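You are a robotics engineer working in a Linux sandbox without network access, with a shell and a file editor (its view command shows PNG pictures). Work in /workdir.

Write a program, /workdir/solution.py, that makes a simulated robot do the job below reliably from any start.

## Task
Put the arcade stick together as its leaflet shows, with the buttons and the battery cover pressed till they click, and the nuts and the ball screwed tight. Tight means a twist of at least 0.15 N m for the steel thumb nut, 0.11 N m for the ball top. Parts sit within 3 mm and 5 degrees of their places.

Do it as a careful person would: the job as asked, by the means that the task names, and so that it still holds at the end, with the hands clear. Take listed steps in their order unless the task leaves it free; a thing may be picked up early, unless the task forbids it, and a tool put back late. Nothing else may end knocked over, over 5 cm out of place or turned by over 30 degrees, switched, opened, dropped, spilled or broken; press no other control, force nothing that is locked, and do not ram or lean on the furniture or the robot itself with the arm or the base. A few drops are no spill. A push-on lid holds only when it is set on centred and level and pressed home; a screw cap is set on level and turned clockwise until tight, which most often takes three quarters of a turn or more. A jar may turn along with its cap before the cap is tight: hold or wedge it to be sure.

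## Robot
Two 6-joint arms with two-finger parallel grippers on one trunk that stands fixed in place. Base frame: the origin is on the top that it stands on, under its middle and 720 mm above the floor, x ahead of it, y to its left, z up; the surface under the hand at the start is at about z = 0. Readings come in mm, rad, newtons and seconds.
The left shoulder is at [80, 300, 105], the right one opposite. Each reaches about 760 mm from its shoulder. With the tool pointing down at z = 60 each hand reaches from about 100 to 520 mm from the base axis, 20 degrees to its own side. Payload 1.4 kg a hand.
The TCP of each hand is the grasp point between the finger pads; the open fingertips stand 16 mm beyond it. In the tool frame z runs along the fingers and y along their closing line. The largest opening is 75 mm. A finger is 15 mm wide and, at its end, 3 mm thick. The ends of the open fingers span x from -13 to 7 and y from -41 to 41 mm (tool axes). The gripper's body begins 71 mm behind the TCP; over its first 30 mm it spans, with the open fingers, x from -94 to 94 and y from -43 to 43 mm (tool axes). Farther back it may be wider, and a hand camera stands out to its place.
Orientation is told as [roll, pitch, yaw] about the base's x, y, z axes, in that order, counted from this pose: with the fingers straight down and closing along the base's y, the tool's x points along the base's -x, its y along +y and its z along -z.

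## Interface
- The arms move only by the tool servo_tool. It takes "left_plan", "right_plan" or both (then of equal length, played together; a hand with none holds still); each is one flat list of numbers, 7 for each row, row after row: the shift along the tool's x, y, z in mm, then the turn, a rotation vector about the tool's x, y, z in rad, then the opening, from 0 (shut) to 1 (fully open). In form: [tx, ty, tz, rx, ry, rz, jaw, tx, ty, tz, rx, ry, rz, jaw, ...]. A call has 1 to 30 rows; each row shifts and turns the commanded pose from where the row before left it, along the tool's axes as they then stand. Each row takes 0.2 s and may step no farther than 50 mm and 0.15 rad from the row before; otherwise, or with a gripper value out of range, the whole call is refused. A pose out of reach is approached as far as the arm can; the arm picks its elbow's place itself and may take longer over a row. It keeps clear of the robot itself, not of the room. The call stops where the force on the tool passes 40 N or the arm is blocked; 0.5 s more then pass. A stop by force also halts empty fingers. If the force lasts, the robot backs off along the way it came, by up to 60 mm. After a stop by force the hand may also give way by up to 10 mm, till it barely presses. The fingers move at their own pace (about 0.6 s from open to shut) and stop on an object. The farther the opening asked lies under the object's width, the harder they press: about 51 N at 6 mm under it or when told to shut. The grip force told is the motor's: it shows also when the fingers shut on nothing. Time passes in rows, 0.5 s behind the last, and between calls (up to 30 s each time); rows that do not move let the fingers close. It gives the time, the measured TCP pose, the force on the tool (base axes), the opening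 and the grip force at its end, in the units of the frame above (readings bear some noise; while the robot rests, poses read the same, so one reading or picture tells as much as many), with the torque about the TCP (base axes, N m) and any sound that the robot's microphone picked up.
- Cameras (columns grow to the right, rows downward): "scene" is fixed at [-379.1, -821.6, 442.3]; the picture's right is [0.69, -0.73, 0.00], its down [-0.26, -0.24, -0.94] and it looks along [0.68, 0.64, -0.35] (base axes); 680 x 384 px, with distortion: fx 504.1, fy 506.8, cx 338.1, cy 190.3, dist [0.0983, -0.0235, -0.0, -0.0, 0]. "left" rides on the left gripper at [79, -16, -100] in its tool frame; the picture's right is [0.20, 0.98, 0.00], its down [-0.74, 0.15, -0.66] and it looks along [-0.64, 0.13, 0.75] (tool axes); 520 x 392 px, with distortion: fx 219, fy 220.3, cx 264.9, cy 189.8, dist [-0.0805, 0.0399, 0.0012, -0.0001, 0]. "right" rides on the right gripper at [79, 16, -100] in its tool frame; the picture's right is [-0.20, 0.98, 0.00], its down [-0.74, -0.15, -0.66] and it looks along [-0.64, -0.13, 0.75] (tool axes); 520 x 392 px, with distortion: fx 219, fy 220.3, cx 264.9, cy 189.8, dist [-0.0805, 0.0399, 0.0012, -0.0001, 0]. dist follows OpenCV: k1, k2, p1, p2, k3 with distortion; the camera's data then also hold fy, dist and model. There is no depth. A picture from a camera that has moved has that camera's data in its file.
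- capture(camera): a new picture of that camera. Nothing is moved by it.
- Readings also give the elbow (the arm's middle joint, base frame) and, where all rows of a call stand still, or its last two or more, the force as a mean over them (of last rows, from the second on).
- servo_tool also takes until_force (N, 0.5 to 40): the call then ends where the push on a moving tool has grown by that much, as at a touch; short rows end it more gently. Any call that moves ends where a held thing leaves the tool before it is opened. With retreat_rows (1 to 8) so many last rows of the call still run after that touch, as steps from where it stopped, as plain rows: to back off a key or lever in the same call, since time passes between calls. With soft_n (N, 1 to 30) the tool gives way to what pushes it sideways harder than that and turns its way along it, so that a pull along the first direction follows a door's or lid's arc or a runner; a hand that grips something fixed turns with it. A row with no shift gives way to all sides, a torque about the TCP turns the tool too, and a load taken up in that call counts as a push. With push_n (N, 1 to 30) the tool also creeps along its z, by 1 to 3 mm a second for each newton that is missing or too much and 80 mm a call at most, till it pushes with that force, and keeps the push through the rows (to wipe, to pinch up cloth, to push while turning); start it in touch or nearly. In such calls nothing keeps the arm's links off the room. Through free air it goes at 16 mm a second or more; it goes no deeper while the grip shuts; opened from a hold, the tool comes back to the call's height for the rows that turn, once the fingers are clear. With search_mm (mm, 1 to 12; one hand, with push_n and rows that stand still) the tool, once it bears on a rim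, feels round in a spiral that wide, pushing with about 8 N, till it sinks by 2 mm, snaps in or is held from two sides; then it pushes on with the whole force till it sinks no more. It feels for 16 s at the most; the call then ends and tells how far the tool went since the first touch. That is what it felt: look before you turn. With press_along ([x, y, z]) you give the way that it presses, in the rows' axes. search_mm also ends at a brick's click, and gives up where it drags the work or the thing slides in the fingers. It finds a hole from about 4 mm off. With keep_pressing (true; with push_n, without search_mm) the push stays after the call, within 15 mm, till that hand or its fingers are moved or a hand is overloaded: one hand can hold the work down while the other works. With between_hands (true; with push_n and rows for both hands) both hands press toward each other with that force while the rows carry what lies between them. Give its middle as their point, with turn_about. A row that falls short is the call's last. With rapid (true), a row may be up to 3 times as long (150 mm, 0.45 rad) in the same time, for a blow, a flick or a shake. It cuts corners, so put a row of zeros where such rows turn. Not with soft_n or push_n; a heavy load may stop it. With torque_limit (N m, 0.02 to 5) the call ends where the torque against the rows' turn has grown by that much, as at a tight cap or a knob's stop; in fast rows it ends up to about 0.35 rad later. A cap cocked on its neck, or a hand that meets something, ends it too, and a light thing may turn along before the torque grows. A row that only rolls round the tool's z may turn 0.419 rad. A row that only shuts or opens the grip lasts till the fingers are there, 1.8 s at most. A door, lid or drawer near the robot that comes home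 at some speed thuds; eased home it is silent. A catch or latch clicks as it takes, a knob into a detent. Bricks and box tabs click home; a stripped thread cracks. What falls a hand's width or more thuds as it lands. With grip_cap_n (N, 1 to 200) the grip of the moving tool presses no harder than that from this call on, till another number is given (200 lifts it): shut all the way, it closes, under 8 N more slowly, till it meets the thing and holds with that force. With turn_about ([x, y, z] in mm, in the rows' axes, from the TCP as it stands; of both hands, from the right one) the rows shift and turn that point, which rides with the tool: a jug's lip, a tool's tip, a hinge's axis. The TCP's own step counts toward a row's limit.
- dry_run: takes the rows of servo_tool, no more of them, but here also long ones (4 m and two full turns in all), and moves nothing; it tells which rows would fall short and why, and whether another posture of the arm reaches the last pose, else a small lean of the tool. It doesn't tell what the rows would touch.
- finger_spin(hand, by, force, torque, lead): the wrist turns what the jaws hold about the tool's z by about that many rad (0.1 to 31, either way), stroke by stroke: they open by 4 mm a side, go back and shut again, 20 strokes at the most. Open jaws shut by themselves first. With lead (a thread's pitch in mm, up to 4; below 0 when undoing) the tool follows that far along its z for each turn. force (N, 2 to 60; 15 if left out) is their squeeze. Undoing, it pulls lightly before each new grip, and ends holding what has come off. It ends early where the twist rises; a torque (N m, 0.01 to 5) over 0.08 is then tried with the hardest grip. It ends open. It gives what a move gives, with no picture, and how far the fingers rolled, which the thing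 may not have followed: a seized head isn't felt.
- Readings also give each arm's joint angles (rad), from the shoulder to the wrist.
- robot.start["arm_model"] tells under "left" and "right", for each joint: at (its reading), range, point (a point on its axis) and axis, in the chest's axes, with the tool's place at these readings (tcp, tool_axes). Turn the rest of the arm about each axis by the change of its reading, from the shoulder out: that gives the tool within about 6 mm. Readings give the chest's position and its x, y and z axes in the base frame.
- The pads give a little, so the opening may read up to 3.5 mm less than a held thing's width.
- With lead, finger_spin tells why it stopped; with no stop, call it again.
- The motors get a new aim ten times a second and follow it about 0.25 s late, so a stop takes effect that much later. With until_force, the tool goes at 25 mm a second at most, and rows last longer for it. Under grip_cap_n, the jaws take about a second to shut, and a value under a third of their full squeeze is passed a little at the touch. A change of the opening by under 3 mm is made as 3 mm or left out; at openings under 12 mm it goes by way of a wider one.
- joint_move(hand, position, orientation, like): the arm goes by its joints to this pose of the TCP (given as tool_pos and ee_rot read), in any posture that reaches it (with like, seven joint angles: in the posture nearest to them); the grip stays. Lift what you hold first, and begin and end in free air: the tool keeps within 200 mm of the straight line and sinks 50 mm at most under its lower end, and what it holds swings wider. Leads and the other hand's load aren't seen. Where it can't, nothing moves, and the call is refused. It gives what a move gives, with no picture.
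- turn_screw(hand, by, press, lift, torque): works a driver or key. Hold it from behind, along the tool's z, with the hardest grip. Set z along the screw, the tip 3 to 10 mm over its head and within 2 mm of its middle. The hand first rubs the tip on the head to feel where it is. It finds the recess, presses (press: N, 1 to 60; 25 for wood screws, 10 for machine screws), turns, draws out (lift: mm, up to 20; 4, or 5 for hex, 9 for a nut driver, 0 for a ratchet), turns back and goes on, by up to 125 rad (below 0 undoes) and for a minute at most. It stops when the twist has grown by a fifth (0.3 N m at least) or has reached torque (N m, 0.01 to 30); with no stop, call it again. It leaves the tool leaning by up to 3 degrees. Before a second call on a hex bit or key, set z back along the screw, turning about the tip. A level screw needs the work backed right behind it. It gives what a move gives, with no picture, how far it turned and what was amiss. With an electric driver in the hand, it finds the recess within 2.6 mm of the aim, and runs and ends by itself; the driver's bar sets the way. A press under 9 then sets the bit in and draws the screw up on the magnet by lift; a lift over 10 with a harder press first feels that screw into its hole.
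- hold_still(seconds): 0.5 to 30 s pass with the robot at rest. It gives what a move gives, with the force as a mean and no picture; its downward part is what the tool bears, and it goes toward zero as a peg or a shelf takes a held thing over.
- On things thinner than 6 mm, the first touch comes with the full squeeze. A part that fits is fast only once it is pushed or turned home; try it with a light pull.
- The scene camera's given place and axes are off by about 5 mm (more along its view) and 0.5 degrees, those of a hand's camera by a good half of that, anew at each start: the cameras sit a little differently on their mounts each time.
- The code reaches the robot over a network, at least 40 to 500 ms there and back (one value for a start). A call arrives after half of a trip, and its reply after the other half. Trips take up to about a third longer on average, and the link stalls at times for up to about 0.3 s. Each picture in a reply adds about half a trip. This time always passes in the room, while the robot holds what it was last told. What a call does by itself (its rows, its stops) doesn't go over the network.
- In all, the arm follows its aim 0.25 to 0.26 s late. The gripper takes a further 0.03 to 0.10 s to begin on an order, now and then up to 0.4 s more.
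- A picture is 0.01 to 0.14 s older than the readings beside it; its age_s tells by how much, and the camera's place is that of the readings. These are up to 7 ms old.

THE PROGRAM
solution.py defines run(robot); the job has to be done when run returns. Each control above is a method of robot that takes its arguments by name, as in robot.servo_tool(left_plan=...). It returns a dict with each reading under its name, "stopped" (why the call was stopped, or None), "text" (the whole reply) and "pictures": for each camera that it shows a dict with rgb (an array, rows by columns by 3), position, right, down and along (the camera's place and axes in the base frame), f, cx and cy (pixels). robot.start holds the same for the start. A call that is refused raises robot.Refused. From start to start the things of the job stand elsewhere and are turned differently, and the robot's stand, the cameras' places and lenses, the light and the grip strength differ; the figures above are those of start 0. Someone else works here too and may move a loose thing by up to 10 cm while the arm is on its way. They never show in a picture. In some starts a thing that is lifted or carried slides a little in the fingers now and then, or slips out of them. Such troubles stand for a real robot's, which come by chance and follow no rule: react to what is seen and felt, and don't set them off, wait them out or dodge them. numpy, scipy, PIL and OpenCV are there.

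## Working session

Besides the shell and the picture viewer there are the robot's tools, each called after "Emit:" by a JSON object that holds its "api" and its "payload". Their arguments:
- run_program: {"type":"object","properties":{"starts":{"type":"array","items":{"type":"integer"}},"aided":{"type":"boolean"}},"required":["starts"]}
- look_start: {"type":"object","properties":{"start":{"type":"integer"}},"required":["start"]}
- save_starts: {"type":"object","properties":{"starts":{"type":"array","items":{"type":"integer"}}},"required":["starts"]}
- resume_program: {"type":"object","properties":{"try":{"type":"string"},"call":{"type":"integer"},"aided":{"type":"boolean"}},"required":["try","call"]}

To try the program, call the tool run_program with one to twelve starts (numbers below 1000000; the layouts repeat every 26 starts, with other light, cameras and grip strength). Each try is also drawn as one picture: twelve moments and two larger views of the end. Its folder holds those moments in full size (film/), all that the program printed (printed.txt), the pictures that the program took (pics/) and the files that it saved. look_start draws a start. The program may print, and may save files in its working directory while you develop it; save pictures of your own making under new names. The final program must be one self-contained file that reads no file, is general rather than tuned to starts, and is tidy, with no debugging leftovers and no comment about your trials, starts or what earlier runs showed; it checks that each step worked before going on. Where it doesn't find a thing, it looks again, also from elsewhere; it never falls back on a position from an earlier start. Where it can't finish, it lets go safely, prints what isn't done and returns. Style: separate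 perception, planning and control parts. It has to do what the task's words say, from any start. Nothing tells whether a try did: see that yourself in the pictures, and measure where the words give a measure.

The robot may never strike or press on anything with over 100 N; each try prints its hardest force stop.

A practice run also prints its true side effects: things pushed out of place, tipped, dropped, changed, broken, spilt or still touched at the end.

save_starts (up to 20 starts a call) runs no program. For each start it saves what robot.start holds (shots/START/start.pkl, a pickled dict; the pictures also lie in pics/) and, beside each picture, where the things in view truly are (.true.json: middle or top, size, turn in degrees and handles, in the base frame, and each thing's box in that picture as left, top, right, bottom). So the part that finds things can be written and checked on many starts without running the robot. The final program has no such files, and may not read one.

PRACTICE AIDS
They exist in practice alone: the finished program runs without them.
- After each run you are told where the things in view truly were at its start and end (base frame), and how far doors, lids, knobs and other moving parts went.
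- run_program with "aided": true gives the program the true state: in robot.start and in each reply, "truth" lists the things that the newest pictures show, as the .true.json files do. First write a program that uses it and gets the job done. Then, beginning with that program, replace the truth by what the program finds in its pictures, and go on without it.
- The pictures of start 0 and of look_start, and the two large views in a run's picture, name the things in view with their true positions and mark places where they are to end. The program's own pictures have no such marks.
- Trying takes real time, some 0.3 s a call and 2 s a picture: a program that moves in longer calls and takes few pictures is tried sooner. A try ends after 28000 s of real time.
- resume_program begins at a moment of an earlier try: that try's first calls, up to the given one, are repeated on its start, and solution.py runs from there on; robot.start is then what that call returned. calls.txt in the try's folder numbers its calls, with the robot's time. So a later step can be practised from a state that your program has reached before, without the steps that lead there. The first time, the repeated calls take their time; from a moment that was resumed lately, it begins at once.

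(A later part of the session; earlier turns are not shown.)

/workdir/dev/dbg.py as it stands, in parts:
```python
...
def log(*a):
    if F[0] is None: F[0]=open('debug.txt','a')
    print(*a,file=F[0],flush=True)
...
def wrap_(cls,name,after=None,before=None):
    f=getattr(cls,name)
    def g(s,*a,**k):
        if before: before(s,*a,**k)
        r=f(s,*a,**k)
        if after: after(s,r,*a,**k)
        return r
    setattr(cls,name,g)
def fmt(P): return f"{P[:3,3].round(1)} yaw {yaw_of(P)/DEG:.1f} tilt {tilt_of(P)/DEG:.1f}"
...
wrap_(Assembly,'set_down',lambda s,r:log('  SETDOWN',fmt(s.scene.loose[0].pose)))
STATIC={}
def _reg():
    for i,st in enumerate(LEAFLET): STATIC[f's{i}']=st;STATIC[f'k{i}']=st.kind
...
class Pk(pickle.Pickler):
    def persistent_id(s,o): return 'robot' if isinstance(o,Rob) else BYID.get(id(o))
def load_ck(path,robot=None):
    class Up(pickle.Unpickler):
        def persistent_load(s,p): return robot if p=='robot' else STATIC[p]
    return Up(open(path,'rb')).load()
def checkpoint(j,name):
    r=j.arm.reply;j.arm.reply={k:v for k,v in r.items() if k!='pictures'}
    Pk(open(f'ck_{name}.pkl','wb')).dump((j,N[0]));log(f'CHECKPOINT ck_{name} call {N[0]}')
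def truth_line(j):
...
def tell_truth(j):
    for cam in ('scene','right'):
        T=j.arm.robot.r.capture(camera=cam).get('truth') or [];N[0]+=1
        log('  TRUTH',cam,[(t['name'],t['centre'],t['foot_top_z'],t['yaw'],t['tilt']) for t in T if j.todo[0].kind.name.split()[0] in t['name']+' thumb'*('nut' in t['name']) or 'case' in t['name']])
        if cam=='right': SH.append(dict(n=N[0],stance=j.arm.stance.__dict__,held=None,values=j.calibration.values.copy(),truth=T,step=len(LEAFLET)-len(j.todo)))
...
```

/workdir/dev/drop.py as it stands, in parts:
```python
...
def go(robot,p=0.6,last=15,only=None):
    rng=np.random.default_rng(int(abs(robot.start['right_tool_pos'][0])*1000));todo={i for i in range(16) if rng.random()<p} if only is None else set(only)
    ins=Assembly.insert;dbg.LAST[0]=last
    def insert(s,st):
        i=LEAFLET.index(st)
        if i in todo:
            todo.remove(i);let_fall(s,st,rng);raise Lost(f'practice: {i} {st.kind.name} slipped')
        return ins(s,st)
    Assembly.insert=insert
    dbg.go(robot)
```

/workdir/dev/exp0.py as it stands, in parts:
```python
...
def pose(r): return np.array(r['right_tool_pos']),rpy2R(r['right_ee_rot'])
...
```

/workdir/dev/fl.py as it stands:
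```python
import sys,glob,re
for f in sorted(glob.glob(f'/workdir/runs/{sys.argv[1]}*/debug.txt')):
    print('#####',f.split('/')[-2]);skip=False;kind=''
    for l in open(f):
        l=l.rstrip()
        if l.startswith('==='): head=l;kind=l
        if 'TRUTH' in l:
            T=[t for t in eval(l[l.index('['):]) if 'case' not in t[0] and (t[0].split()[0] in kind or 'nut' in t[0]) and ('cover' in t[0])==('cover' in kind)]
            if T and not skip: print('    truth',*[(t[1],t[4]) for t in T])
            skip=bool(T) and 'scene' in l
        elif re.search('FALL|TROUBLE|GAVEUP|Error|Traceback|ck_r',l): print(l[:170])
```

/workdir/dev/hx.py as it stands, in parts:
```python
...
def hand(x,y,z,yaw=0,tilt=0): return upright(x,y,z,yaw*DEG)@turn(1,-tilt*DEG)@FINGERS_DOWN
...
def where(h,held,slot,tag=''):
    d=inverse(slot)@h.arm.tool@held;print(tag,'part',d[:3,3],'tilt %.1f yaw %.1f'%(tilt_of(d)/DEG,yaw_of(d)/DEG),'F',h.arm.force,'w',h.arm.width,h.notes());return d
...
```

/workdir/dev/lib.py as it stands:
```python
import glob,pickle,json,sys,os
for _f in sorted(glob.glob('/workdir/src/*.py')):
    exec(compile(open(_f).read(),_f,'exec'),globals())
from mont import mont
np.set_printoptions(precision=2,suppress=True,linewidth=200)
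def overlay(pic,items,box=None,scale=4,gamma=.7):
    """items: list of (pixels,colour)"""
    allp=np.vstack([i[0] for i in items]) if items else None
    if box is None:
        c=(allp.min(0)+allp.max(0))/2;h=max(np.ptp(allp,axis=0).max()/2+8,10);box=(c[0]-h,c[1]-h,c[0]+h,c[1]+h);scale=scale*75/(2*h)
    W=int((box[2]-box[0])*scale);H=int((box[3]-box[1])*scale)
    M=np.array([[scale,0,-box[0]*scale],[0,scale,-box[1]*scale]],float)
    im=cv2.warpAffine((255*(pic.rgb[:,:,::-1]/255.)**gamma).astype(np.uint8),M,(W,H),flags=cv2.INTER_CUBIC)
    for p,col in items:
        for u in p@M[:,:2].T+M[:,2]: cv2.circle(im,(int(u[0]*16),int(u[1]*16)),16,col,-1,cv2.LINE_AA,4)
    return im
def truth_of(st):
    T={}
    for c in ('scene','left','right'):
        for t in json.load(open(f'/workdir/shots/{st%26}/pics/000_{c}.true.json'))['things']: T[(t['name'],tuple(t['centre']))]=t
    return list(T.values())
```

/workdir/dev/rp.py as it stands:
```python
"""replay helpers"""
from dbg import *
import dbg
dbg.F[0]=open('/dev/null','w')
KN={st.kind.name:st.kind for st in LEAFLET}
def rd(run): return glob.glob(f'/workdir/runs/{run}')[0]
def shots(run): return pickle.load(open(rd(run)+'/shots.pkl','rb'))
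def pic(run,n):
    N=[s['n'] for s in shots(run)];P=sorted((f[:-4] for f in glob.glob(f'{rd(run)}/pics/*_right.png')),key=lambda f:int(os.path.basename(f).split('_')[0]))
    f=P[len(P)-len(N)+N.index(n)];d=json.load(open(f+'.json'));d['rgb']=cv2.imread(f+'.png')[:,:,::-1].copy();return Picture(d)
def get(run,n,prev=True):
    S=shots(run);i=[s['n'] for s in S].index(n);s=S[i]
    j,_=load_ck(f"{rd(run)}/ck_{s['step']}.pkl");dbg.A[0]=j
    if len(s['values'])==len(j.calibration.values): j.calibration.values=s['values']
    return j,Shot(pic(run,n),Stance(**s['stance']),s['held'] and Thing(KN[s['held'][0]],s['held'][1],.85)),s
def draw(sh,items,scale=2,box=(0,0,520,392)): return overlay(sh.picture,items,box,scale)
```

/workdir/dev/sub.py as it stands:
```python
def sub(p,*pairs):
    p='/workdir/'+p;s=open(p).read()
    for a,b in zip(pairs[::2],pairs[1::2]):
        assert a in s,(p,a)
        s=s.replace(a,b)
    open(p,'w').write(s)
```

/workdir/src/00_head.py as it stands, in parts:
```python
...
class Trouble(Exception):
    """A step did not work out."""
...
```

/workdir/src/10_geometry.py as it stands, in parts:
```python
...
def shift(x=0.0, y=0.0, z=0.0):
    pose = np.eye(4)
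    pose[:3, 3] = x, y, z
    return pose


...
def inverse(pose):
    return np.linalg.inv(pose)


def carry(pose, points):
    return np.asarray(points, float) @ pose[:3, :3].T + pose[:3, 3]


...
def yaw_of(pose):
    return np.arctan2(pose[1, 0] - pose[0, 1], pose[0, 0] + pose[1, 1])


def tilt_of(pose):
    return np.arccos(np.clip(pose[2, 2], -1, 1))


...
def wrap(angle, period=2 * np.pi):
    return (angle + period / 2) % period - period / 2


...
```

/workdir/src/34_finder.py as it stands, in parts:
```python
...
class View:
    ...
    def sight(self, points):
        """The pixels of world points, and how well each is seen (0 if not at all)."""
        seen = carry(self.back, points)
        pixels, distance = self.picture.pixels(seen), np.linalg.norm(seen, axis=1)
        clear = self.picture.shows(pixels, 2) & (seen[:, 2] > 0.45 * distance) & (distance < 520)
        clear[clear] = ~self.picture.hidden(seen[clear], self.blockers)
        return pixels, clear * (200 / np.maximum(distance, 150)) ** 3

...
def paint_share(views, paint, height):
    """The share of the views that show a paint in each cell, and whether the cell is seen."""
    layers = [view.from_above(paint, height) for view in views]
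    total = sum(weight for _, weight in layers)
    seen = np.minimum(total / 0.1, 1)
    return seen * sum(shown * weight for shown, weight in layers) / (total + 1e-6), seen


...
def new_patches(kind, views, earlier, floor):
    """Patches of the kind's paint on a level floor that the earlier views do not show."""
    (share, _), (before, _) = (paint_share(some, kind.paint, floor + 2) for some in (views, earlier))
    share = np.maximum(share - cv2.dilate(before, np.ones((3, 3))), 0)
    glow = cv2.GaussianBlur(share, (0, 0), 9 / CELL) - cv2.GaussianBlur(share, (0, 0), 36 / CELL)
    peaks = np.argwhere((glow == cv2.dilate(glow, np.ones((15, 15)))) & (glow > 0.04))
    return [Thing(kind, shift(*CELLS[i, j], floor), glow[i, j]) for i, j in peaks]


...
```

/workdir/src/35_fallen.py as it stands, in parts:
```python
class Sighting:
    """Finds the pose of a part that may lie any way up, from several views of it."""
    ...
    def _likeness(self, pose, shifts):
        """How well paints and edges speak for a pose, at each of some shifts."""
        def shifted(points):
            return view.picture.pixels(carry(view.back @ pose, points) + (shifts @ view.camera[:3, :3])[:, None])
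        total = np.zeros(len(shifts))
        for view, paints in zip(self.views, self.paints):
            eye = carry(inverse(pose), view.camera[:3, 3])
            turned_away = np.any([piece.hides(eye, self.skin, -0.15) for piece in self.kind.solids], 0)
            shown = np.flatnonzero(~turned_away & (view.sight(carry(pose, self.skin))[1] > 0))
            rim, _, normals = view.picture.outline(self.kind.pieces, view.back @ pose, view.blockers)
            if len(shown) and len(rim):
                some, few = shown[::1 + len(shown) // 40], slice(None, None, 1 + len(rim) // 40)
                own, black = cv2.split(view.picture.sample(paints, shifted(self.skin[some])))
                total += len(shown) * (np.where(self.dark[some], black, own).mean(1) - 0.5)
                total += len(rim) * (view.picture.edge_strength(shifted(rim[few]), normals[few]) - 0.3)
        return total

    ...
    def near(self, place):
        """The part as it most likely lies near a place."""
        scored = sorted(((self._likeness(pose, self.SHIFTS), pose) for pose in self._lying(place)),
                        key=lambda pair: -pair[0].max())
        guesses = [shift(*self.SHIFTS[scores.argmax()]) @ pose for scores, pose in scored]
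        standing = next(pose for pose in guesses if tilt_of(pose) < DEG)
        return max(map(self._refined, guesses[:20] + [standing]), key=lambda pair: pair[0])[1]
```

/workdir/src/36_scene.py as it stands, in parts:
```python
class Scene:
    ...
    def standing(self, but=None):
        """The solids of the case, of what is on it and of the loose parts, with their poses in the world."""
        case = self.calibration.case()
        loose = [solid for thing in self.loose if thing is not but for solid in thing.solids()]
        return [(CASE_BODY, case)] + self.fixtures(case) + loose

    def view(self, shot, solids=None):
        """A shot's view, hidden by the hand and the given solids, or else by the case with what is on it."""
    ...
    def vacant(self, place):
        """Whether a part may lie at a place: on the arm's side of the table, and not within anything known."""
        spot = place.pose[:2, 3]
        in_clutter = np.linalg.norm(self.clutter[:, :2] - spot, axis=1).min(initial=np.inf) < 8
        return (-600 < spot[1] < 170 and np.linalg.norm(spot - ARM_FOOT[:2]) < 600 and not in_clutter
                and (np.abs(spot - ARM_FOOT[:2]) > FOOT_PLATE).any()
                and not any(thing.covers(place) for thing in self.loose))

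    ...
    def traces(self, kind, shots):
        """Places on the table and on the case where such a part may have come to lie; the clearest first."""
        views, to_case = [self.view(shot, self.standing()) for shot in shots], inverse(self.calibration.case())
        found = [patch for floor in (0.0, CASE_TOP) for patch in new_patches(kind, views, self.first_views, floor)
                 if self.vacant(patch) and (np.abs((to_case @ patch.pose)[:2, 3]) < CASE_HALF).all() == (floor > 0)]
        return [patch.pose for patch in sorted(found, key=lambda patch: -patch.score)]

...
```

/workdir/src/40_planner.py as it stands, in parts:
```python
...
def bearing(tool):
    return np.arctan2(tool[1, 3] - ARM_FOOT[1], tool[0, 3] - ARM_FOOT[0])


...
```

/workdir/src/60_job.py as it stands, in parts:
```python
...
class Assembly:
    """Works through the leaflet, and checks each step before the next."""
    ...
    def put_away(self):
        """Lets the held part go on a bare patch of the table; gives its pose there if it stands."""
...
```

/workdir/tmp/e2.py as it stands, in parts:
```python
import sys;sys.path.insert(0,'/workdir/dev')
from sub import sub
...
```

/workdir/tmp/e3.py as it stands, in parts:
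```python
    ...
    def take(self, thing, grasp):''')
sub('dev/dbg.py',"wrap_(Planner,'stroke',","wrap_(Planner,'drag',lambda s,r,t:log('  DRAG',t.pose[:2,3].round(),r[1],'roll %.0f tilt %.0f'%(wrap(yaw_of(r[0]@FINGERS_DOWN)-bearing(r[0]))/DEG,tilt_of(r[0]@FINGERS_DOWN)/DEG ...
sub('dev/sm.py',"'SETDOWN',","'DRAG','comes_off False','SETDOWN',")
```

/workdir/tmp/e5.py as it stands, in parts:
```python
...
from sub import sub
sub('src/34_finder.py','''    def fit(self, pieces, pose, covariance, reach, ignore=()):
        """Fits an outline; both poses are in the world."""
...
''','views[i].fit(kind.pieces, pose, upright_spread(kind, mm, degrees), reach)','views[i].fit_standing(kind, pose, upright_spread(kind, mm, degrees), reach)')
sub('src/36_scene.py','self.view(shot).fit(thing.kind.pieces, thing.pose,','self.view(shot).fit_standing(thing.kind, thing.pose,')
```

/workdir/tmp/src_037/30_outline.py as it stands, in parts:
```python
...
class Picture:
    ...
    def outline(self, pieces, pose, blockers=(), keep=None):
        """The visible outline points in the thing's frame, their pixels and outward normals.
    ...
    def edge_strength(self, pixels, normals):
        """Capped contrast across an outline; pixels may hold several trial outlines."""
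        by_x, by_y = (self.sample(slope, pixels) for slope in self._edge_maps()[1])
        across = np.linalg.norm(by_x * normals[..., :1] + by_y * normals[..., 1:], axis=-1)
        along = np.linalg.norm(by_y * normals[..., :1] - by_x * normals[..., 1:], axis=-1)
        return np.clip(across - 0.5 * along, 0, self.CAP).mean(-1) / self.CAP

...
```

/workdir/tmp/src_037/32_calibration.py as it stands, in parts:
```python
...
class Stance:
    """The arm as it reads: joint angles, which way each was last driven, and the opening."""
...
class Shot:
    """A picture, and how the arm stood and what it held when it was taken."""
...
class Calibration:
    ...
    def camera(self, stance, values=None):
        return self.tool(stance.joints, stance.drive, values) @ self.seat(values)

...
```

```bash
cd /workdir && python - <<'E'
import sys;sys.path.insert(0,'/workdir/dev')
from sub import sub
sub('dev/dbg.py','STATIC={}\n','''wrap_(Scene,'traces',lambda s,r,*a:log('  FALL traces',[p[:3,3].round().astype(int).tolist() for p in r[:8]],len(r)))
def fmtf(t): return t and f"{carry(t.pose,[0,0,t.kind.height/2]).round(1)} tilt {tilt_of(t.pose)/DEG:.0f} s {t.score:.2f}"
wrap_(Sighting,'near',lambda s,r,p:log('  FALL near',p[:3,3].round(),'views',len(s.views),'->',fmtf(r),'#%d'%N[0]))
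wrap_(Scene,'see_fallen',lambda s,r,*a:log('  FALL seen',fmtf(r)))
wrap_(Planner,'waist_grasp',lambda s,r,t:log('  FALL waist lean %.0f rel %.0f roll %.0f open %.0f'%(tilt_of(r[0]@FINGERS_DOWN)/DEG,tilt_of(inverse(t.pose)@r[0]@FINGERS_DOWN)/DEG,wrap(yaw_of(r[0]@FINGERS_DOWN)-bearing(r[0]))/DEG,r[1])))
def a_put(s,r): log('  FALL put',fmt(r));tell_truth(s)
wrap_(Assembly,'put_away',a_put)
RC=[0]
def b_rec(s,k): RC[0]+=1;checkpoint(s,f'r{RC[0]}')
wrap_(Assembly,'recover',lambda s,r,k:log('  FALL RECOVERED',k.name),b_rec)
STATIC={}
''',
'''    def persistent_id(s,o): return 'robot' if isinstance(o,Rob) else BYID.get(id(o))''',
'''    def persistent_id(s,o): return 'robot' if isinstance(o,Rob) else 'fv' if s.slim and type(o) is list and o and isinstance(o[0],View) else BYID.get(id(o))''',
'''        def persistent_load(s,p): return robot if p=='robot' else STATIC[p]''','''        def persistent_load(s,p): return robot if p=='robot' else load_ck(os.path.dirname(path)+'/first_views.pkl') if p=='fv' else STATIC[p]''',
'''    Pk(open(f'ck_{name}.pkl','wb')).dump((j,N[0]))''','''    if not os.path.exists('first_views.pkl'):
        import copy;V=[copy.copy(v) for v in j.scene.first_views]
        for v in V: v._plane=None,None,None
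        p=Pk(open('first_views.pkl','wb'));p.slim=False;p.dump(V);del p
    p=Pk(open(f'ck_{name}.pkl','wb'));p.slim=True;p.dump((j,N[0]));del p''')
E
python dev/fl.py 040; ls -la runs/040_start15 | head -12; grep -n "DROPPED\|TROUBLE\|===" runs/040_start15/debug.txt | head -40
```

```text
##### 040_start15
  TROUBLE practice: 0 battery pack slipped
    truth ([283.0, -484.0, 15.0], 90)
  TROUBLE practice: 1 battery cover slipped
    truth ([212.0, -403.0, 7.0], 180)
  TROUBLE practice: 2 white button slipped
    truth ([320.0, -528.0, 14.0], 0) ([381.0, -336.0, 14.0], 80)
  TROUBLE the white button is not in sight
  TROUBLE no white button stands on the table
    truth ([306.0, -272.0, 45.0], 0) ([381.0, -336.0, 14.0], 80)
  TROUBLE practice: 3 white button slipped
    truth ([306.0, -272.0, 45.0], 0) ([290.0, -487.0, 14.0], 80)
  TROUBLE practice: 4 green button slipped
    truth ([246.0, -303.0, 44.0], 0)
  TROUBLE the green button is not in sight
  TROUBLE no green button stands on the table
    truth ([246.0, -303.0, 44.0], 0)
  TROUBLE the green button is not in sight
  TROUBLE no green button stands on the table
    truth ([246.0, -303.0, 44.0], 0)
  TROUBLE the green button is not in sight
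  TROUBLE the green button could not be set in
  GAVEUP the green button could not be set in
  TROUBLE practice: 5 yellow button slipped
    truth ([474.0, -270.0, 17.0], 118)
  TROUBLE the yellow button is not in sight
  TROUBLE no yellow button stands on the table
    truth ([474.0, -270.0, 17.0], 118)
  TROUBLE the yellow button is not in sight
  TROUBLE no yellow button stands on the table
    truth ([474.0, -270.0, 17.0], 118)
  TROUBLE the yellow button is not in sight
  TROUBLE the yellow button could not be set in
  GAVEUP the yellow button could not be set in
##### 040_start17
  TROUBLE practice: 0 battery pack slipped
    truth ([430.0, -429.0, 17.0], 0)
  TROUBLE practice: 1 battery cover slipped
    truth ([235.0, -417.0, 7.0], 0)
  TROUBLE practice: 2 white button slipped
    truth ([353.0, -648.0, 14.0], 180) ([406.0, -534.0, 14.0], 0)
  TROUBLE the white button is not in sight
  TROUBLE no white button stands on the table
    truth ([353.0, -648.0, 14.0], 180) ([320.0, -268.0, 45.0], 0)
  TROUBLE the white button is not in sight
  TROUBLE no white button stands on the table
    truth ([353.0, -648.0, 14.0], 180) ([320.0, -268.0, 45.0], 0)
  TROUBLE the arm was stopped (out of reach)
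  TROUBLE the arm was stopped (out of reach)
  TROUBLE the arm was stopped (out of reach)
  TROUBLE the arm was stopped (out of reach)
  TROUBLE the white button is not in sight
  TROUBLE the arm was stopped (out of reach)
  TROUBLE the arm was stopped (out of reach)
  TROUBLE the arm was stopped (out of reach)
  TROUBLE the arm was stopped (out of reach)
  TROUBLE the arm was stopped (out of reach)
  TROUBLE the arm was stopped (out of reach)
  TROUBLE the arm was stopped (out of reach)
  TROUBLE the arm was stopped (out of reach)
  TROUBLE the arm was stopped (out of reach)
  TROUBLE the arm was stopped (out of reach)
  TROUBLE no white button stands on the table
    truth ([353.0, -648.0, 14.0], 180)
  TROUBLE the arm was stopped (out of reach)
  TROUBLE the arm was stopped (out of reach)
  TROUBLE the arm was stopped (out of reach)
  TROUBLE the arm was stopped (out of reach)
  TROUBLE the arm was stopped (out of reach)
  TROUBLE the arm was stopped (out of reach)
  TROUBLE the arm was stopped (out of reach)
  TROUBLE the arm was stopped (out of reach)
  TROUBLE the arm was stopped (out of reach)
  TROUBLE the arm was stopped (out of reach)
  TROUBLE the arm was stopped (out of reach)
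  TROUBLE the arm was stopped (out of reach)
  TROUBLE the arm was stopped (out of reach)
  TROUBLE the arm was stopped (out of reach)
  TROUBLE the arm was stopped (out of reach)
  TROUBLE the arm was stopped (out of reach)
  TROUBLE the arm was stopped (out of reach)
  TROUBLE the white button is not in sight
  TROUBLE the white button could not be set in
  GAVEUP the white button could not be set in
  TROUBLE practice: 4 green button slipped
    truth ([384.0, -347.0, 14.0], 0)
  TROUBLE practice: 5 yellow button slipped
    truth ([311.0, -306.0, 60.0], 0)
total 207912
drwxr-xr-x   4 agent agent     4096 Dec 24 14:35 .
drwxr-xr-x 118 agent agent     4096 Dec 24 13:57 ..
-rw-r--r--   1 agent agent    29694 Jan  1  1970 calls.txt
-rw-r--r--   1 agent agent 34966379 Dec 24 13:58 ck_0.pkl
-rw-r--r--   1 agent agent 35056662 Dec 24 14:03 ck_1.pkl
-rw-r--r--   1 agent agent 35067771 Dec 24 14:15 ck_2.pkl
-rw-r--r--   1 agent agent 35079975 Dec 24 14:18 ck_3.pkl
-rw-r--r--   1 agent agent 35099600 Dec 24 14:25 ck_4.pkl
-rw-r--r--   1 agent agent 35134461 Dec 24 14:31 ck_5.pkl
-rw-r--r--   1 agent agent    71632 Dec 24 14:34 debug.txt
drwxr-xr-x   2 agent agent     4096 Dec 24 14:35 film
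61:=== 0 battery pack t 83.8
82:  DROPPED row 20 of 22 [ 294.9 -332.3  150.6] yaw 6.6 tilt 179.5
84:  TROUBLE practice: 0 battery pack slipped
179:=== 1 battery cover t 351.4
202:  DROPPED row 13 of 15 [ 272.9 -333.5  150.7] yaw -51.6 tilt 179.4
204:  TROUBLE practice: 1 battery cover slipped
398:=== 2 white button t 952.6
423:  DROPPED row 9 of 11 [ 347.6 -314.3  151.4] yaw 5.5 tilt 178.3
425:  TROUBLE practice: 2 white button slipped
474:  TROUBLE the white button is not in sight
513:=== 3 white button t 1155.2
563:  TROUBLE no white button stands on the table
657:  DROPPED row 4 of 6 [ 308.4 -391.9  148.7] yaw -24.2 tilt 179.7
659:  TROUBLE practice: 3 white button slipped
764:=== 4 green button t 1654.1
786:  DROPPED row 10 of 11 [ 251.8 -304.1  147.3] yaw 129.8 tilt 179.7
788:  TROUBLE practice: 4 green button slipped
829:  TROUBLE the green button is not in sight
870:  TROUBLE no green button stands on the table
915:  TROUBLE the green button is not in sight
956:  TROUBLE no green button stands on the table
1001:  TROUBLE the green button is not in sight
1002:  TROUBLE the green button could not be set in
1004:=== 5 yellow button t 2085.8
1023:  DROPPED row 5 of 7 [ 344.1 -355.7  156.4] yaw -10.6 tilt 177.8
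1025:  TROUBLE practice: 5 yellow button slipped
1058:  TROUBLE the yellow button is not in sight
1099:  TROUBLE no yellow button stands on the table
1132:  TROUBLE the yellow button is not in sight
1173:  TROUBLE no yellow button stands on the table
1206:  TROUBLE the yellow button is not in sight
1207:  TROUBLE the yellow button could not be set in
```

```bash
cd /workdir && n=$(grep -n "out of reach" runs/040_start17/debug.txt | head -1 | cut -d: -f1); sed -n "$((n-8)),$((n+14))p" runs/040_start17/debug.txt | cut -c1-420; echo; n=$(grep -n "out of reach" runs/035_start36/debug.txt | head -1 | cut -d: -f1); sed -n "$((n-4)),$((n+6))p" runs/035_start36/debug.txt | cut -c1-420; grep -c "out of reach" runs/03[4-7]*/debug.txt | grep -v ":0"
```

```text
  case [ 0.87  0.4  -0.02  0.01  0.01 -0.23] places 1
  case [ 0.21  0.35 -0.19 -0.03  0.06 -0.02] places 1
  case [ 0.26  0.07 -0.14  0.01 -0.03 -0.01] places 1
  case [ 0.35  0.39  0.04  0.   -0.   -0.11] places 1
  case [-0.02  0.19  0.04 -0.    0.   -0.17] places 1
  case [-0.4  -0.1   0.15 -0.01  0.03 -0.02] places 1
  case [-0.13 -0.29  0.04  0.    0.    0.05] places 1
  case [ 0.21 -0.07 -0.02 -0.   -0.    0.16] places 1
    #497 t727 n21 tcp [-24.7  50.9 144.3] y-6 F [-0.3  0.1  0.3] Mz 0.04 w 0.0 g 28.9  ["right hand out of reach, approached as far as the arm can: row 20 (row 20: the arm would meet the robot's body; short by 4.0 mm and 0.0 rad)"]
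  TROUBLE the arm was stopped (out of reach)
  shot #499
    #500 t730 n12 tcp [-28.5  42.7 153. ] y7 F [ 1.2 -2.3 -0.4] Mz -0.01 w 0.0 g 29.5  ["right hand out of reach, approached as far as the arm can: row 4 (row 4: the arm would meet the robot's body; short by 2.0 mm and 0.052 rad)"]
  TROUBLE the arm was stopped (out of reach)
  shot #502
    #503 t732 n19 tcp [-29.6  39.1 151.8] y15 F [ 0.3 -2.4 -0.2] Mz 0.03 w 0.0 g 28.9  ["right hand out of reach, approached as far as the arm can: row 4 (row 4: the arm would meet the robot's body; short by 5.0 mm and 0.14 rad)"]
  TROUBLE the arm was stopped (out of reach)
  shot #505
    #506 t734 n27 tcp [-29.7  39.2 151.9] y15 F [ 0.5 -3.  -0.2] Mz 0.0 w 0.0 g 29.2  ["right hand out of reach, approached as far as the arm can: row 2 (row 2: the arm would meet the robot's body; short by 3.0 mm and 0.07 rad)"]
  TROUBLE the arm was stopped (out of reach)
  shot #508
  TROUBLE the white button is not in sight
    #509 t744 n10 tcp [-13.6  38.3 149. ] y17 F [-0.4  2.9  1. ] Mz -0.04 w 0.0 g 29.4  ["right hand out of reach, approached as far as the arm can: row 2 (row 2: the arm would meet the robot's body; short by 17.0 mm and 0.017 rad)"]
  TROUBLE the arm was stopped (out of reach)

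  shot #339
  case [ 0.13 -0.57 -0.11  0.01  0.04  0.11] places 1
  stock 6 / 6 NEW joystick unit [256. 239.] 0.70;
  grasp at [256. 239.] roll 4 lean 40 clear 92 strain 0.0 r 571 foot inf skew 0 off [2. 6.] AWKWARD
    #340 t531 n11 tcp [257.  199.5 152.5] y68 F [-2.  -5.5 -2.4] Mz -0.05 w 21.1 g 0.2  ['right hand out of reach, approached as far as the arm can: row 10 (row 10: the arm would meet the other arm; short by 36.0 mm and 0.122 rad)']
  TROUBLE the arm was stopped (out of reach)
  grasp at [256. 239.] roll 4 lean 40 clear 92 strain 0.0 r 571 foot inf skew 0 off [2. 6.] AWKWARD
    #341 t532 n4 tcp [257.  199.5 152.6] y68 F [-1.7 -3.5 -1.7] Mz -0.02 w 21.1 g 0.1  ['right hand out of reach, approached as far as the arm can: row 2 (row 2: the arm would meet the other arm; short by 22.0 mm and 0.07 rad)']
  TROUBLE the arm was stopped (out of reach)
  grasp at [256. 239.] roll 4 lean 40 clear 92 strain 0.0 r 571 foot inf skew 0 off [2. 6.] AWKWARD
    #342 t534 n4 tcp [257.  199.5 152.6] y68 F [-0.9 -4.1 -1. ] Mz -0.05 w 21.1 g 0.0  ['right hand out of reach, approached as far as the arm can: row 2 (row 2: the arm would meet the other arm; short by 21.0 mm and 0.07 rad)']
runs/035_start36/debug.txt:8
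runs/036_start17/debug.txt:8
```

```bash
cd /workdir && cat > dev/t42.py <<'E'
"""replay of traces: run, step, first line marker"""
from rp import *
run,step,nth=sys.argv[1],int(sys.argv[2]),int(sys.argv[3])
L=open(rd(run)+'/debug.txt').read().split('\n');i0=next(i for i,l in enumerate(L) if l.startswith(f'=== {step} '))
i=[i for i,l in enumerate(L) if i>i0 and re.search('TROUBLE.*(slipped|stands)',l)][nth]
ns=[int(l.split('#')[1]) for l in L[i:] if l.startswith('  shot #')]
S={s['n']:s for s in shots(run)};j,_=load_ck(f'{rd(run)}/ck_{step}.pkl');dbg.A[0]=j;kind=LEAFLET[step].kind
j.scene.loose.remove(next(t for t in j.scene.loose if t.kind is kind))
sh=[Shot(pic(run,n),Stance(**S[n]['stance'])) for n in ns[:10]]
print([p[:3,3].round().tolist() for p in j.scene.traces(kind,sh)])
V=[j.scene.view(s,j.scene.standing()) for s in sh]
print([(t.pose[:3,3].round().tolist(),round(float(t.score),2)) for f in (0,46) for t in new_patches(kind,V,j.scene.first_views,f)])
a,sa=paint_share(V,kind.paint,2);b,sb=paint_share(j.scene.first_views,kind.paint,2)
im=np.hstack([np.dstack([sa*.4,a,a]),np.dstack([sb*.4,b,b])])[::-1,::-1]
cv2.imwrite('/workdir/tmp/o.png',cv2.resize((im*255).astype(np.uint8),None,fx=2,fy=2))
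print(ns[:34])
E
cd dev; export OMP_NUM_THREADS=1; python t42.py 040_start15 5 0; cp ../tmp/o.png ../tmp/o1.png;  python t42.py 040_start15 2 0; python -c "
import cv2,numpy as np;cv2.imwrite('/workdir/tmp/o.png',np.vstack([cv2.imread('/workdir/tmp/o1.png'),cv2.imread('/workdir/tmp/o.png')]))"
```

```text
[]
[([171.0, -680.0, 0.0], 0.05), ([495.0, -278.0, 0.0], 0.13), ([573.0, -422.0, 0.0], 0.1), ([585.0, -185.0, 0.0], 0.09), ([597.0, -263.0, 0.0], 0.09), ([147.0, -614.0, 46.0], 0.05), ([462.0, -287.0, 46.0], 0.09), ([522.0, -389.0, 46.0], 0.17), ([531.0, -227.0, 46.0], 0.21)]
[1139, 1142, 1145, 1148, 1151, 1154, 1157, 1160, 1164, 1167, 1170, 1173, 1177, 1180, 1183, 1186, 1189, 1192, 1195, 1198, 1203, 1206, 1209, 1212, 1215, 1218, 1221, 1224, 1227, 1230, 1233, 1236, 1239, 1242]
[[387.0, -341.0, 0.0], [558.0, 22.0, 0.0]]
[([111.0, -665.0, 0.0], 0.08), ([174.0, -659.0, 0.0], 0.08), ([294.0, 259.0, 0.0], 0.06), ([312.0, -542.0, 0.0], 0.04), ([336.0, 184.0, 0.0], 0.15), ([387.0, -341.0, 0.0], 0.23), ([459.0, -680.0, 0.0], 0.06), ([504.0, -242.0, 0.0], 0.15), ([555.0, -77.0, 0.0], 0.06), ([558.0, 22.0, 0.0], 0.12), ([573.0, -191.0, 0.0], 0.11), ([627.0, -71.0, 0.0], 0.11), ([630.0, -266.0, 0.0], 0.04), ([636.0, -110.0, 0.0], 0.08), ([642.0, -308.0, 0.0], 0.04), ([681.0, -68.0, 0.0], 0.07), ([0.0, -47.0, 46.0], 0.12), ([24.0, -530.0, 46.0], 0.11), ([27.0, -602.0, 46.0], 0.15), ([126.0, -671.0, 46.0], 0.07), ([162.0, -680.0, 46.0], 0.12), ([177.0, -611.0, 46.0], 0.07), ([312.0, 139.0, 46.0], 0.05), ([366.0, -332.0, 46.0], 0.14), ([393.0, -275.0, 46.0], 0.04), ([444.0, -626.0, 46.0], 0.04), ([459.0, -236.0, 46.0], 0.17), ([585.0, -167.0, 46.0], 0.08), ([597.0, -296.0, 46.0], 0.05), ([597.0, -122.0, 46.0], 0.1), ([603.0, -80.0, 46.0], 0.13), ([624.0, -245.0, 46.0], 0.12), ([639.0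, -308.0, 46.0], 0.06), ([666.0, -389.0, 46.0], 0.05), ([678.0, -8.0, 46.0], 0.07)]
[507, 510, 513, 516, 519, 522, 525, 528, 531, 534, 537, 540, 543, 546, 549, 552, 555, 558, 561, 564, 573, 579, 582, 601, 604, 607, 610, 613, 616, 619, 622, 625, 628, 631]
```

View /workdir/tmp/o.png

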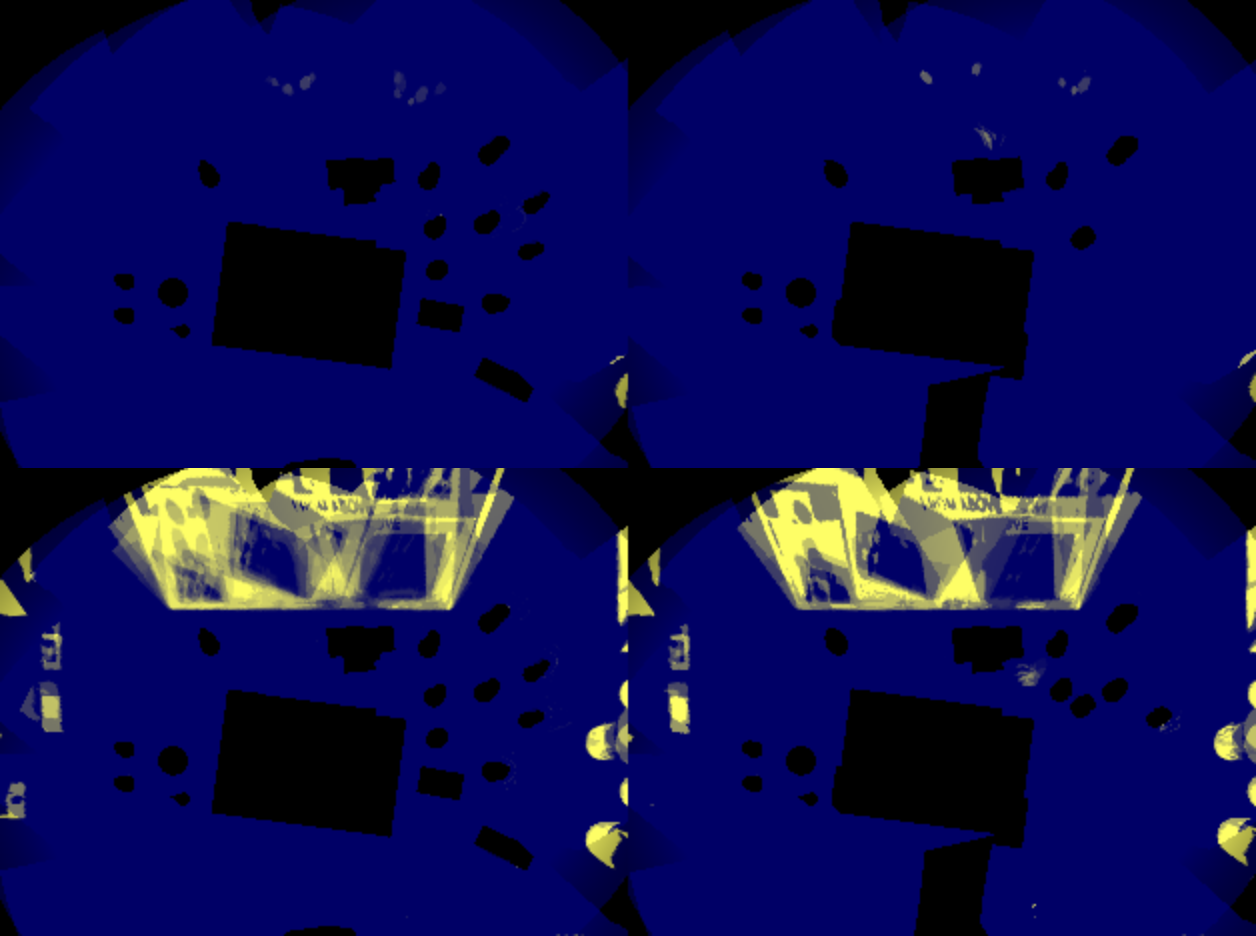

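```bash
cd /workdir && sed -n 425,476p runs/040_start15/debug.txt | grep -v "case " | cut -c1-120 | tail -22; cat > dev/t43.py <<'E'
"""replay of a close look: run, ck, x,y,z, shots"""
from rp import *
import time
def look(run,ck,place,ns,draw=True):
    S={s['n']:s for s in shots(run)};j,_=load_ck(f'{rd(run)}/ck_{ck}.pkl');dbg.A[0]=j;kind=j.todo[0].kind
    if not str(ck).startswith('r'): j.scene.loose.remove(next(t for t in j.scene.loose if t.kind is kind))
    if len(S[ns[0]]['values'])==len(j.calibration.values): j.calibration.values=S[ns[0]]['values']
    sh=[Shot(pic(run,n),Stance(**S[n]['stance'])) for n in ns];V=[j.scene.view(s,j.scene.standing()) for s in sh]
    t0=time.time();t=Sighting(kind,V).near(place);print(fmtf(t),'%.0fs'%(time.time()-t0));ims=[]
    for v in V:
        u=v.sight(place[:3,3][None]+[0,0,15])[0][0];h=60*219/np.linalg.norm(v.camera[:3,3]-place[:3,3])
        ims.append(cv2.resize(overlay(v.picture,[(v.picture.outline(kind.pieces,v.back@t.pose)[1],(255,0,255))],(u[0]-h,u[1]-h,u[0]+h,u[1]+h),250/(2*h)+1e-6),(250,250)))
    return np.hstack(ims+[ims[0]*0]*(4-len(ims)))
if __name__=='__main__':
    a=sys.argv;cv2.imwrite('/workdir/tmp/o.png',look(a[1],a[2],shift(*map(float,a[3:6])),list(map(int,a[6:]))))
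E
```

```text
  shot #531
    #532 t1042 n12 tcp [ 187.5 -112.3  153.8] y95 F [ 0.1  0.9 -0.4] Mz -0.03 w 0.0 g 4.1  
  shot #534
    #535 t1054 n29 tcp [ 398.  -307.1  146.6] y-112 F [-0.8  0.  -0.9] Mz -0.01 w 0.0 g 4.3  
  shot #537
    #538 t1059 n12 tcp [ 363.6 -320.   147. ] y-43 F [-0.1 -1.   0.7] Mz -0.01 w 0.0 g 3.9  
  shot #540
    #541 t1064 n12 tcp [ 358.2 -356.8  146.7] y27 F [0.2 0.1 0.1] Mz -0.03 w 0.0 g 4.9  
  shot #543
    #544 t1069 n12 tcp [ 390.2 -371.8  144.3] y97 F [ 0.6  0.4 -0.1] Mz -0.04 w 0.0 g 3.9  
  shot #546
    #547 t1081 n23 tcp [537.3  36.  150.5] y-37 F [-1.  -0.7 -0.7] Mz 0.06 w 0.0 g 4.3  
  shot #549
    #550 t1085 n7 tcp [528.5  19.4 138.7] y-3 F [ 1.7  0.5 -0.1] Mz 0.01 w 0.0 g 4.4  
  shot #552
    #553 t1089 n8 tcp [534.8   4.8 144.4] y32 F [-0.3  0.2 -0.6] Mz 0.0 w 0.0 g 4.0  
  shot #555
    #556 t1093 n8 tcp [545.5  -9.6 137.5] y67 F [3.5 2.5 1.7] Mz 0.02 w 0.0 g 4.1  
  shot #558
  TROUBLE the white button is not in sight
  grasp at [ 321. -529.] roll -4 lean -0 clear 38 strain 0.0 r 347 foot inf skew 0 off [0. 0.] 
    #559 t1107 n21 tcp [ 322.4 -523.4  146.2] y-45 F [ 1.1 -1.1 -0.2] Mz 0.03 w 31.9 g 0.1  
```

```bash
cd /workdir/dev && OMP_NUM_THREADS=1 python t43.py 040_start15 2 387 -341 0 537 540 543 546
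```

```text
[ 409.  -323.    17.5] tilt 30 s 0.00 6s
```

View /workdir/tmp/o.png

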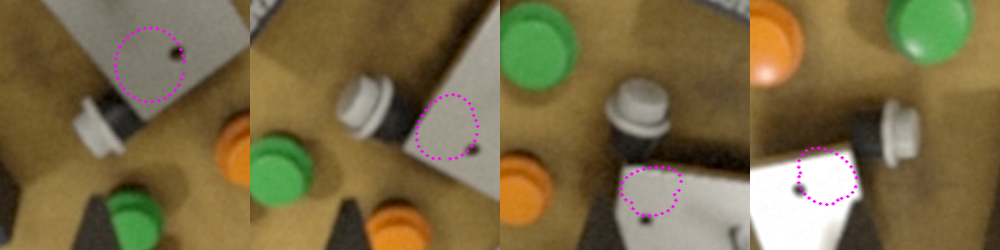

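```bash
cd /workdir && python - <<'E'
import sys;sys.path.insert(0,'/workdir/dev')
from sub import sub
sub('src/35_fallen.py','''                total += len(shown) * (np.where(self.dark[some], black, own).mean(1) - 0.5)
                total += len(rim) * (view.picture.edge_strength(shifted(rim[few]), normals[few]) - 0.3)
''','''                paint = np.where(self.dark[some], black, own).mean(1)
                edges = view.picture.edge_strength(shifted(rim[few]), normals[few])
                in_sight = view.sight(carry(pose, [0, 0, self.kind.height / 2]) + shifts)[1] > 0
                total += in_sight * (len(shown) * (paint - 0.5) + len(rim) * (edges - 0.3))
''')
sub('src/34_finder.py','kind.paint, floor + 2) for some','kind.paint, floor + 10) for some')
sub('src/36_scene.py','''                 if self.vacant(patch) and (np.abs((to_case @ patch.pose)[:2, 3]) < CASE_HALF).all() == (floor > 0)]
''','''                 if (np.abs((to_case @ patch.pose)[:2, 3]) < CASE_HALF).all() == (floor > 0)
                 and self.vacant(patch) and patch.pose[0, 3] > ARM_FOOT[0] + FOOT_PLATE[0]]
''')
sub('dev/drop.py','''    Assembly.insert=insert
''','''    Assembly.insert=insert
    rec=Assembly.recover;mo=Assembly.mount
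    class Skip(Exception): pass
    def recover(s,k):
        try: rec(s,k)
        except Lost: raise
        except Trouble as t:
            log('  GAVEUP recover',t);print('GAVEUP',t)
            if s.hand.held: s.put_away()
            raise Skip
    def mount(s,st):
        try: mo(s,st)
        except Skip:
            if st.kind is JOYSTICK: raise Trouble('no joystick')
    Assembly.recover=recover;Assembly.mount=mount
''')
E
cd dev; OMP_NUM_THREADS=1 python t43.py 040_start15 2 387 -341 0 537 540 543 546; python t42.py 040_start15 5 0 | head -1; rm -f ../runs/040_start17/ck_*.pkl
cat > ../solution.py <<'E'
import sys
sys.path.insert(0,'/workdir/dev')
import drop
def run(robot): drop.go(robot,0.27,15)
E
```

```text
[ 383.2 -336.3   14.2] tilt 77 s 0.88 8s
[]
```

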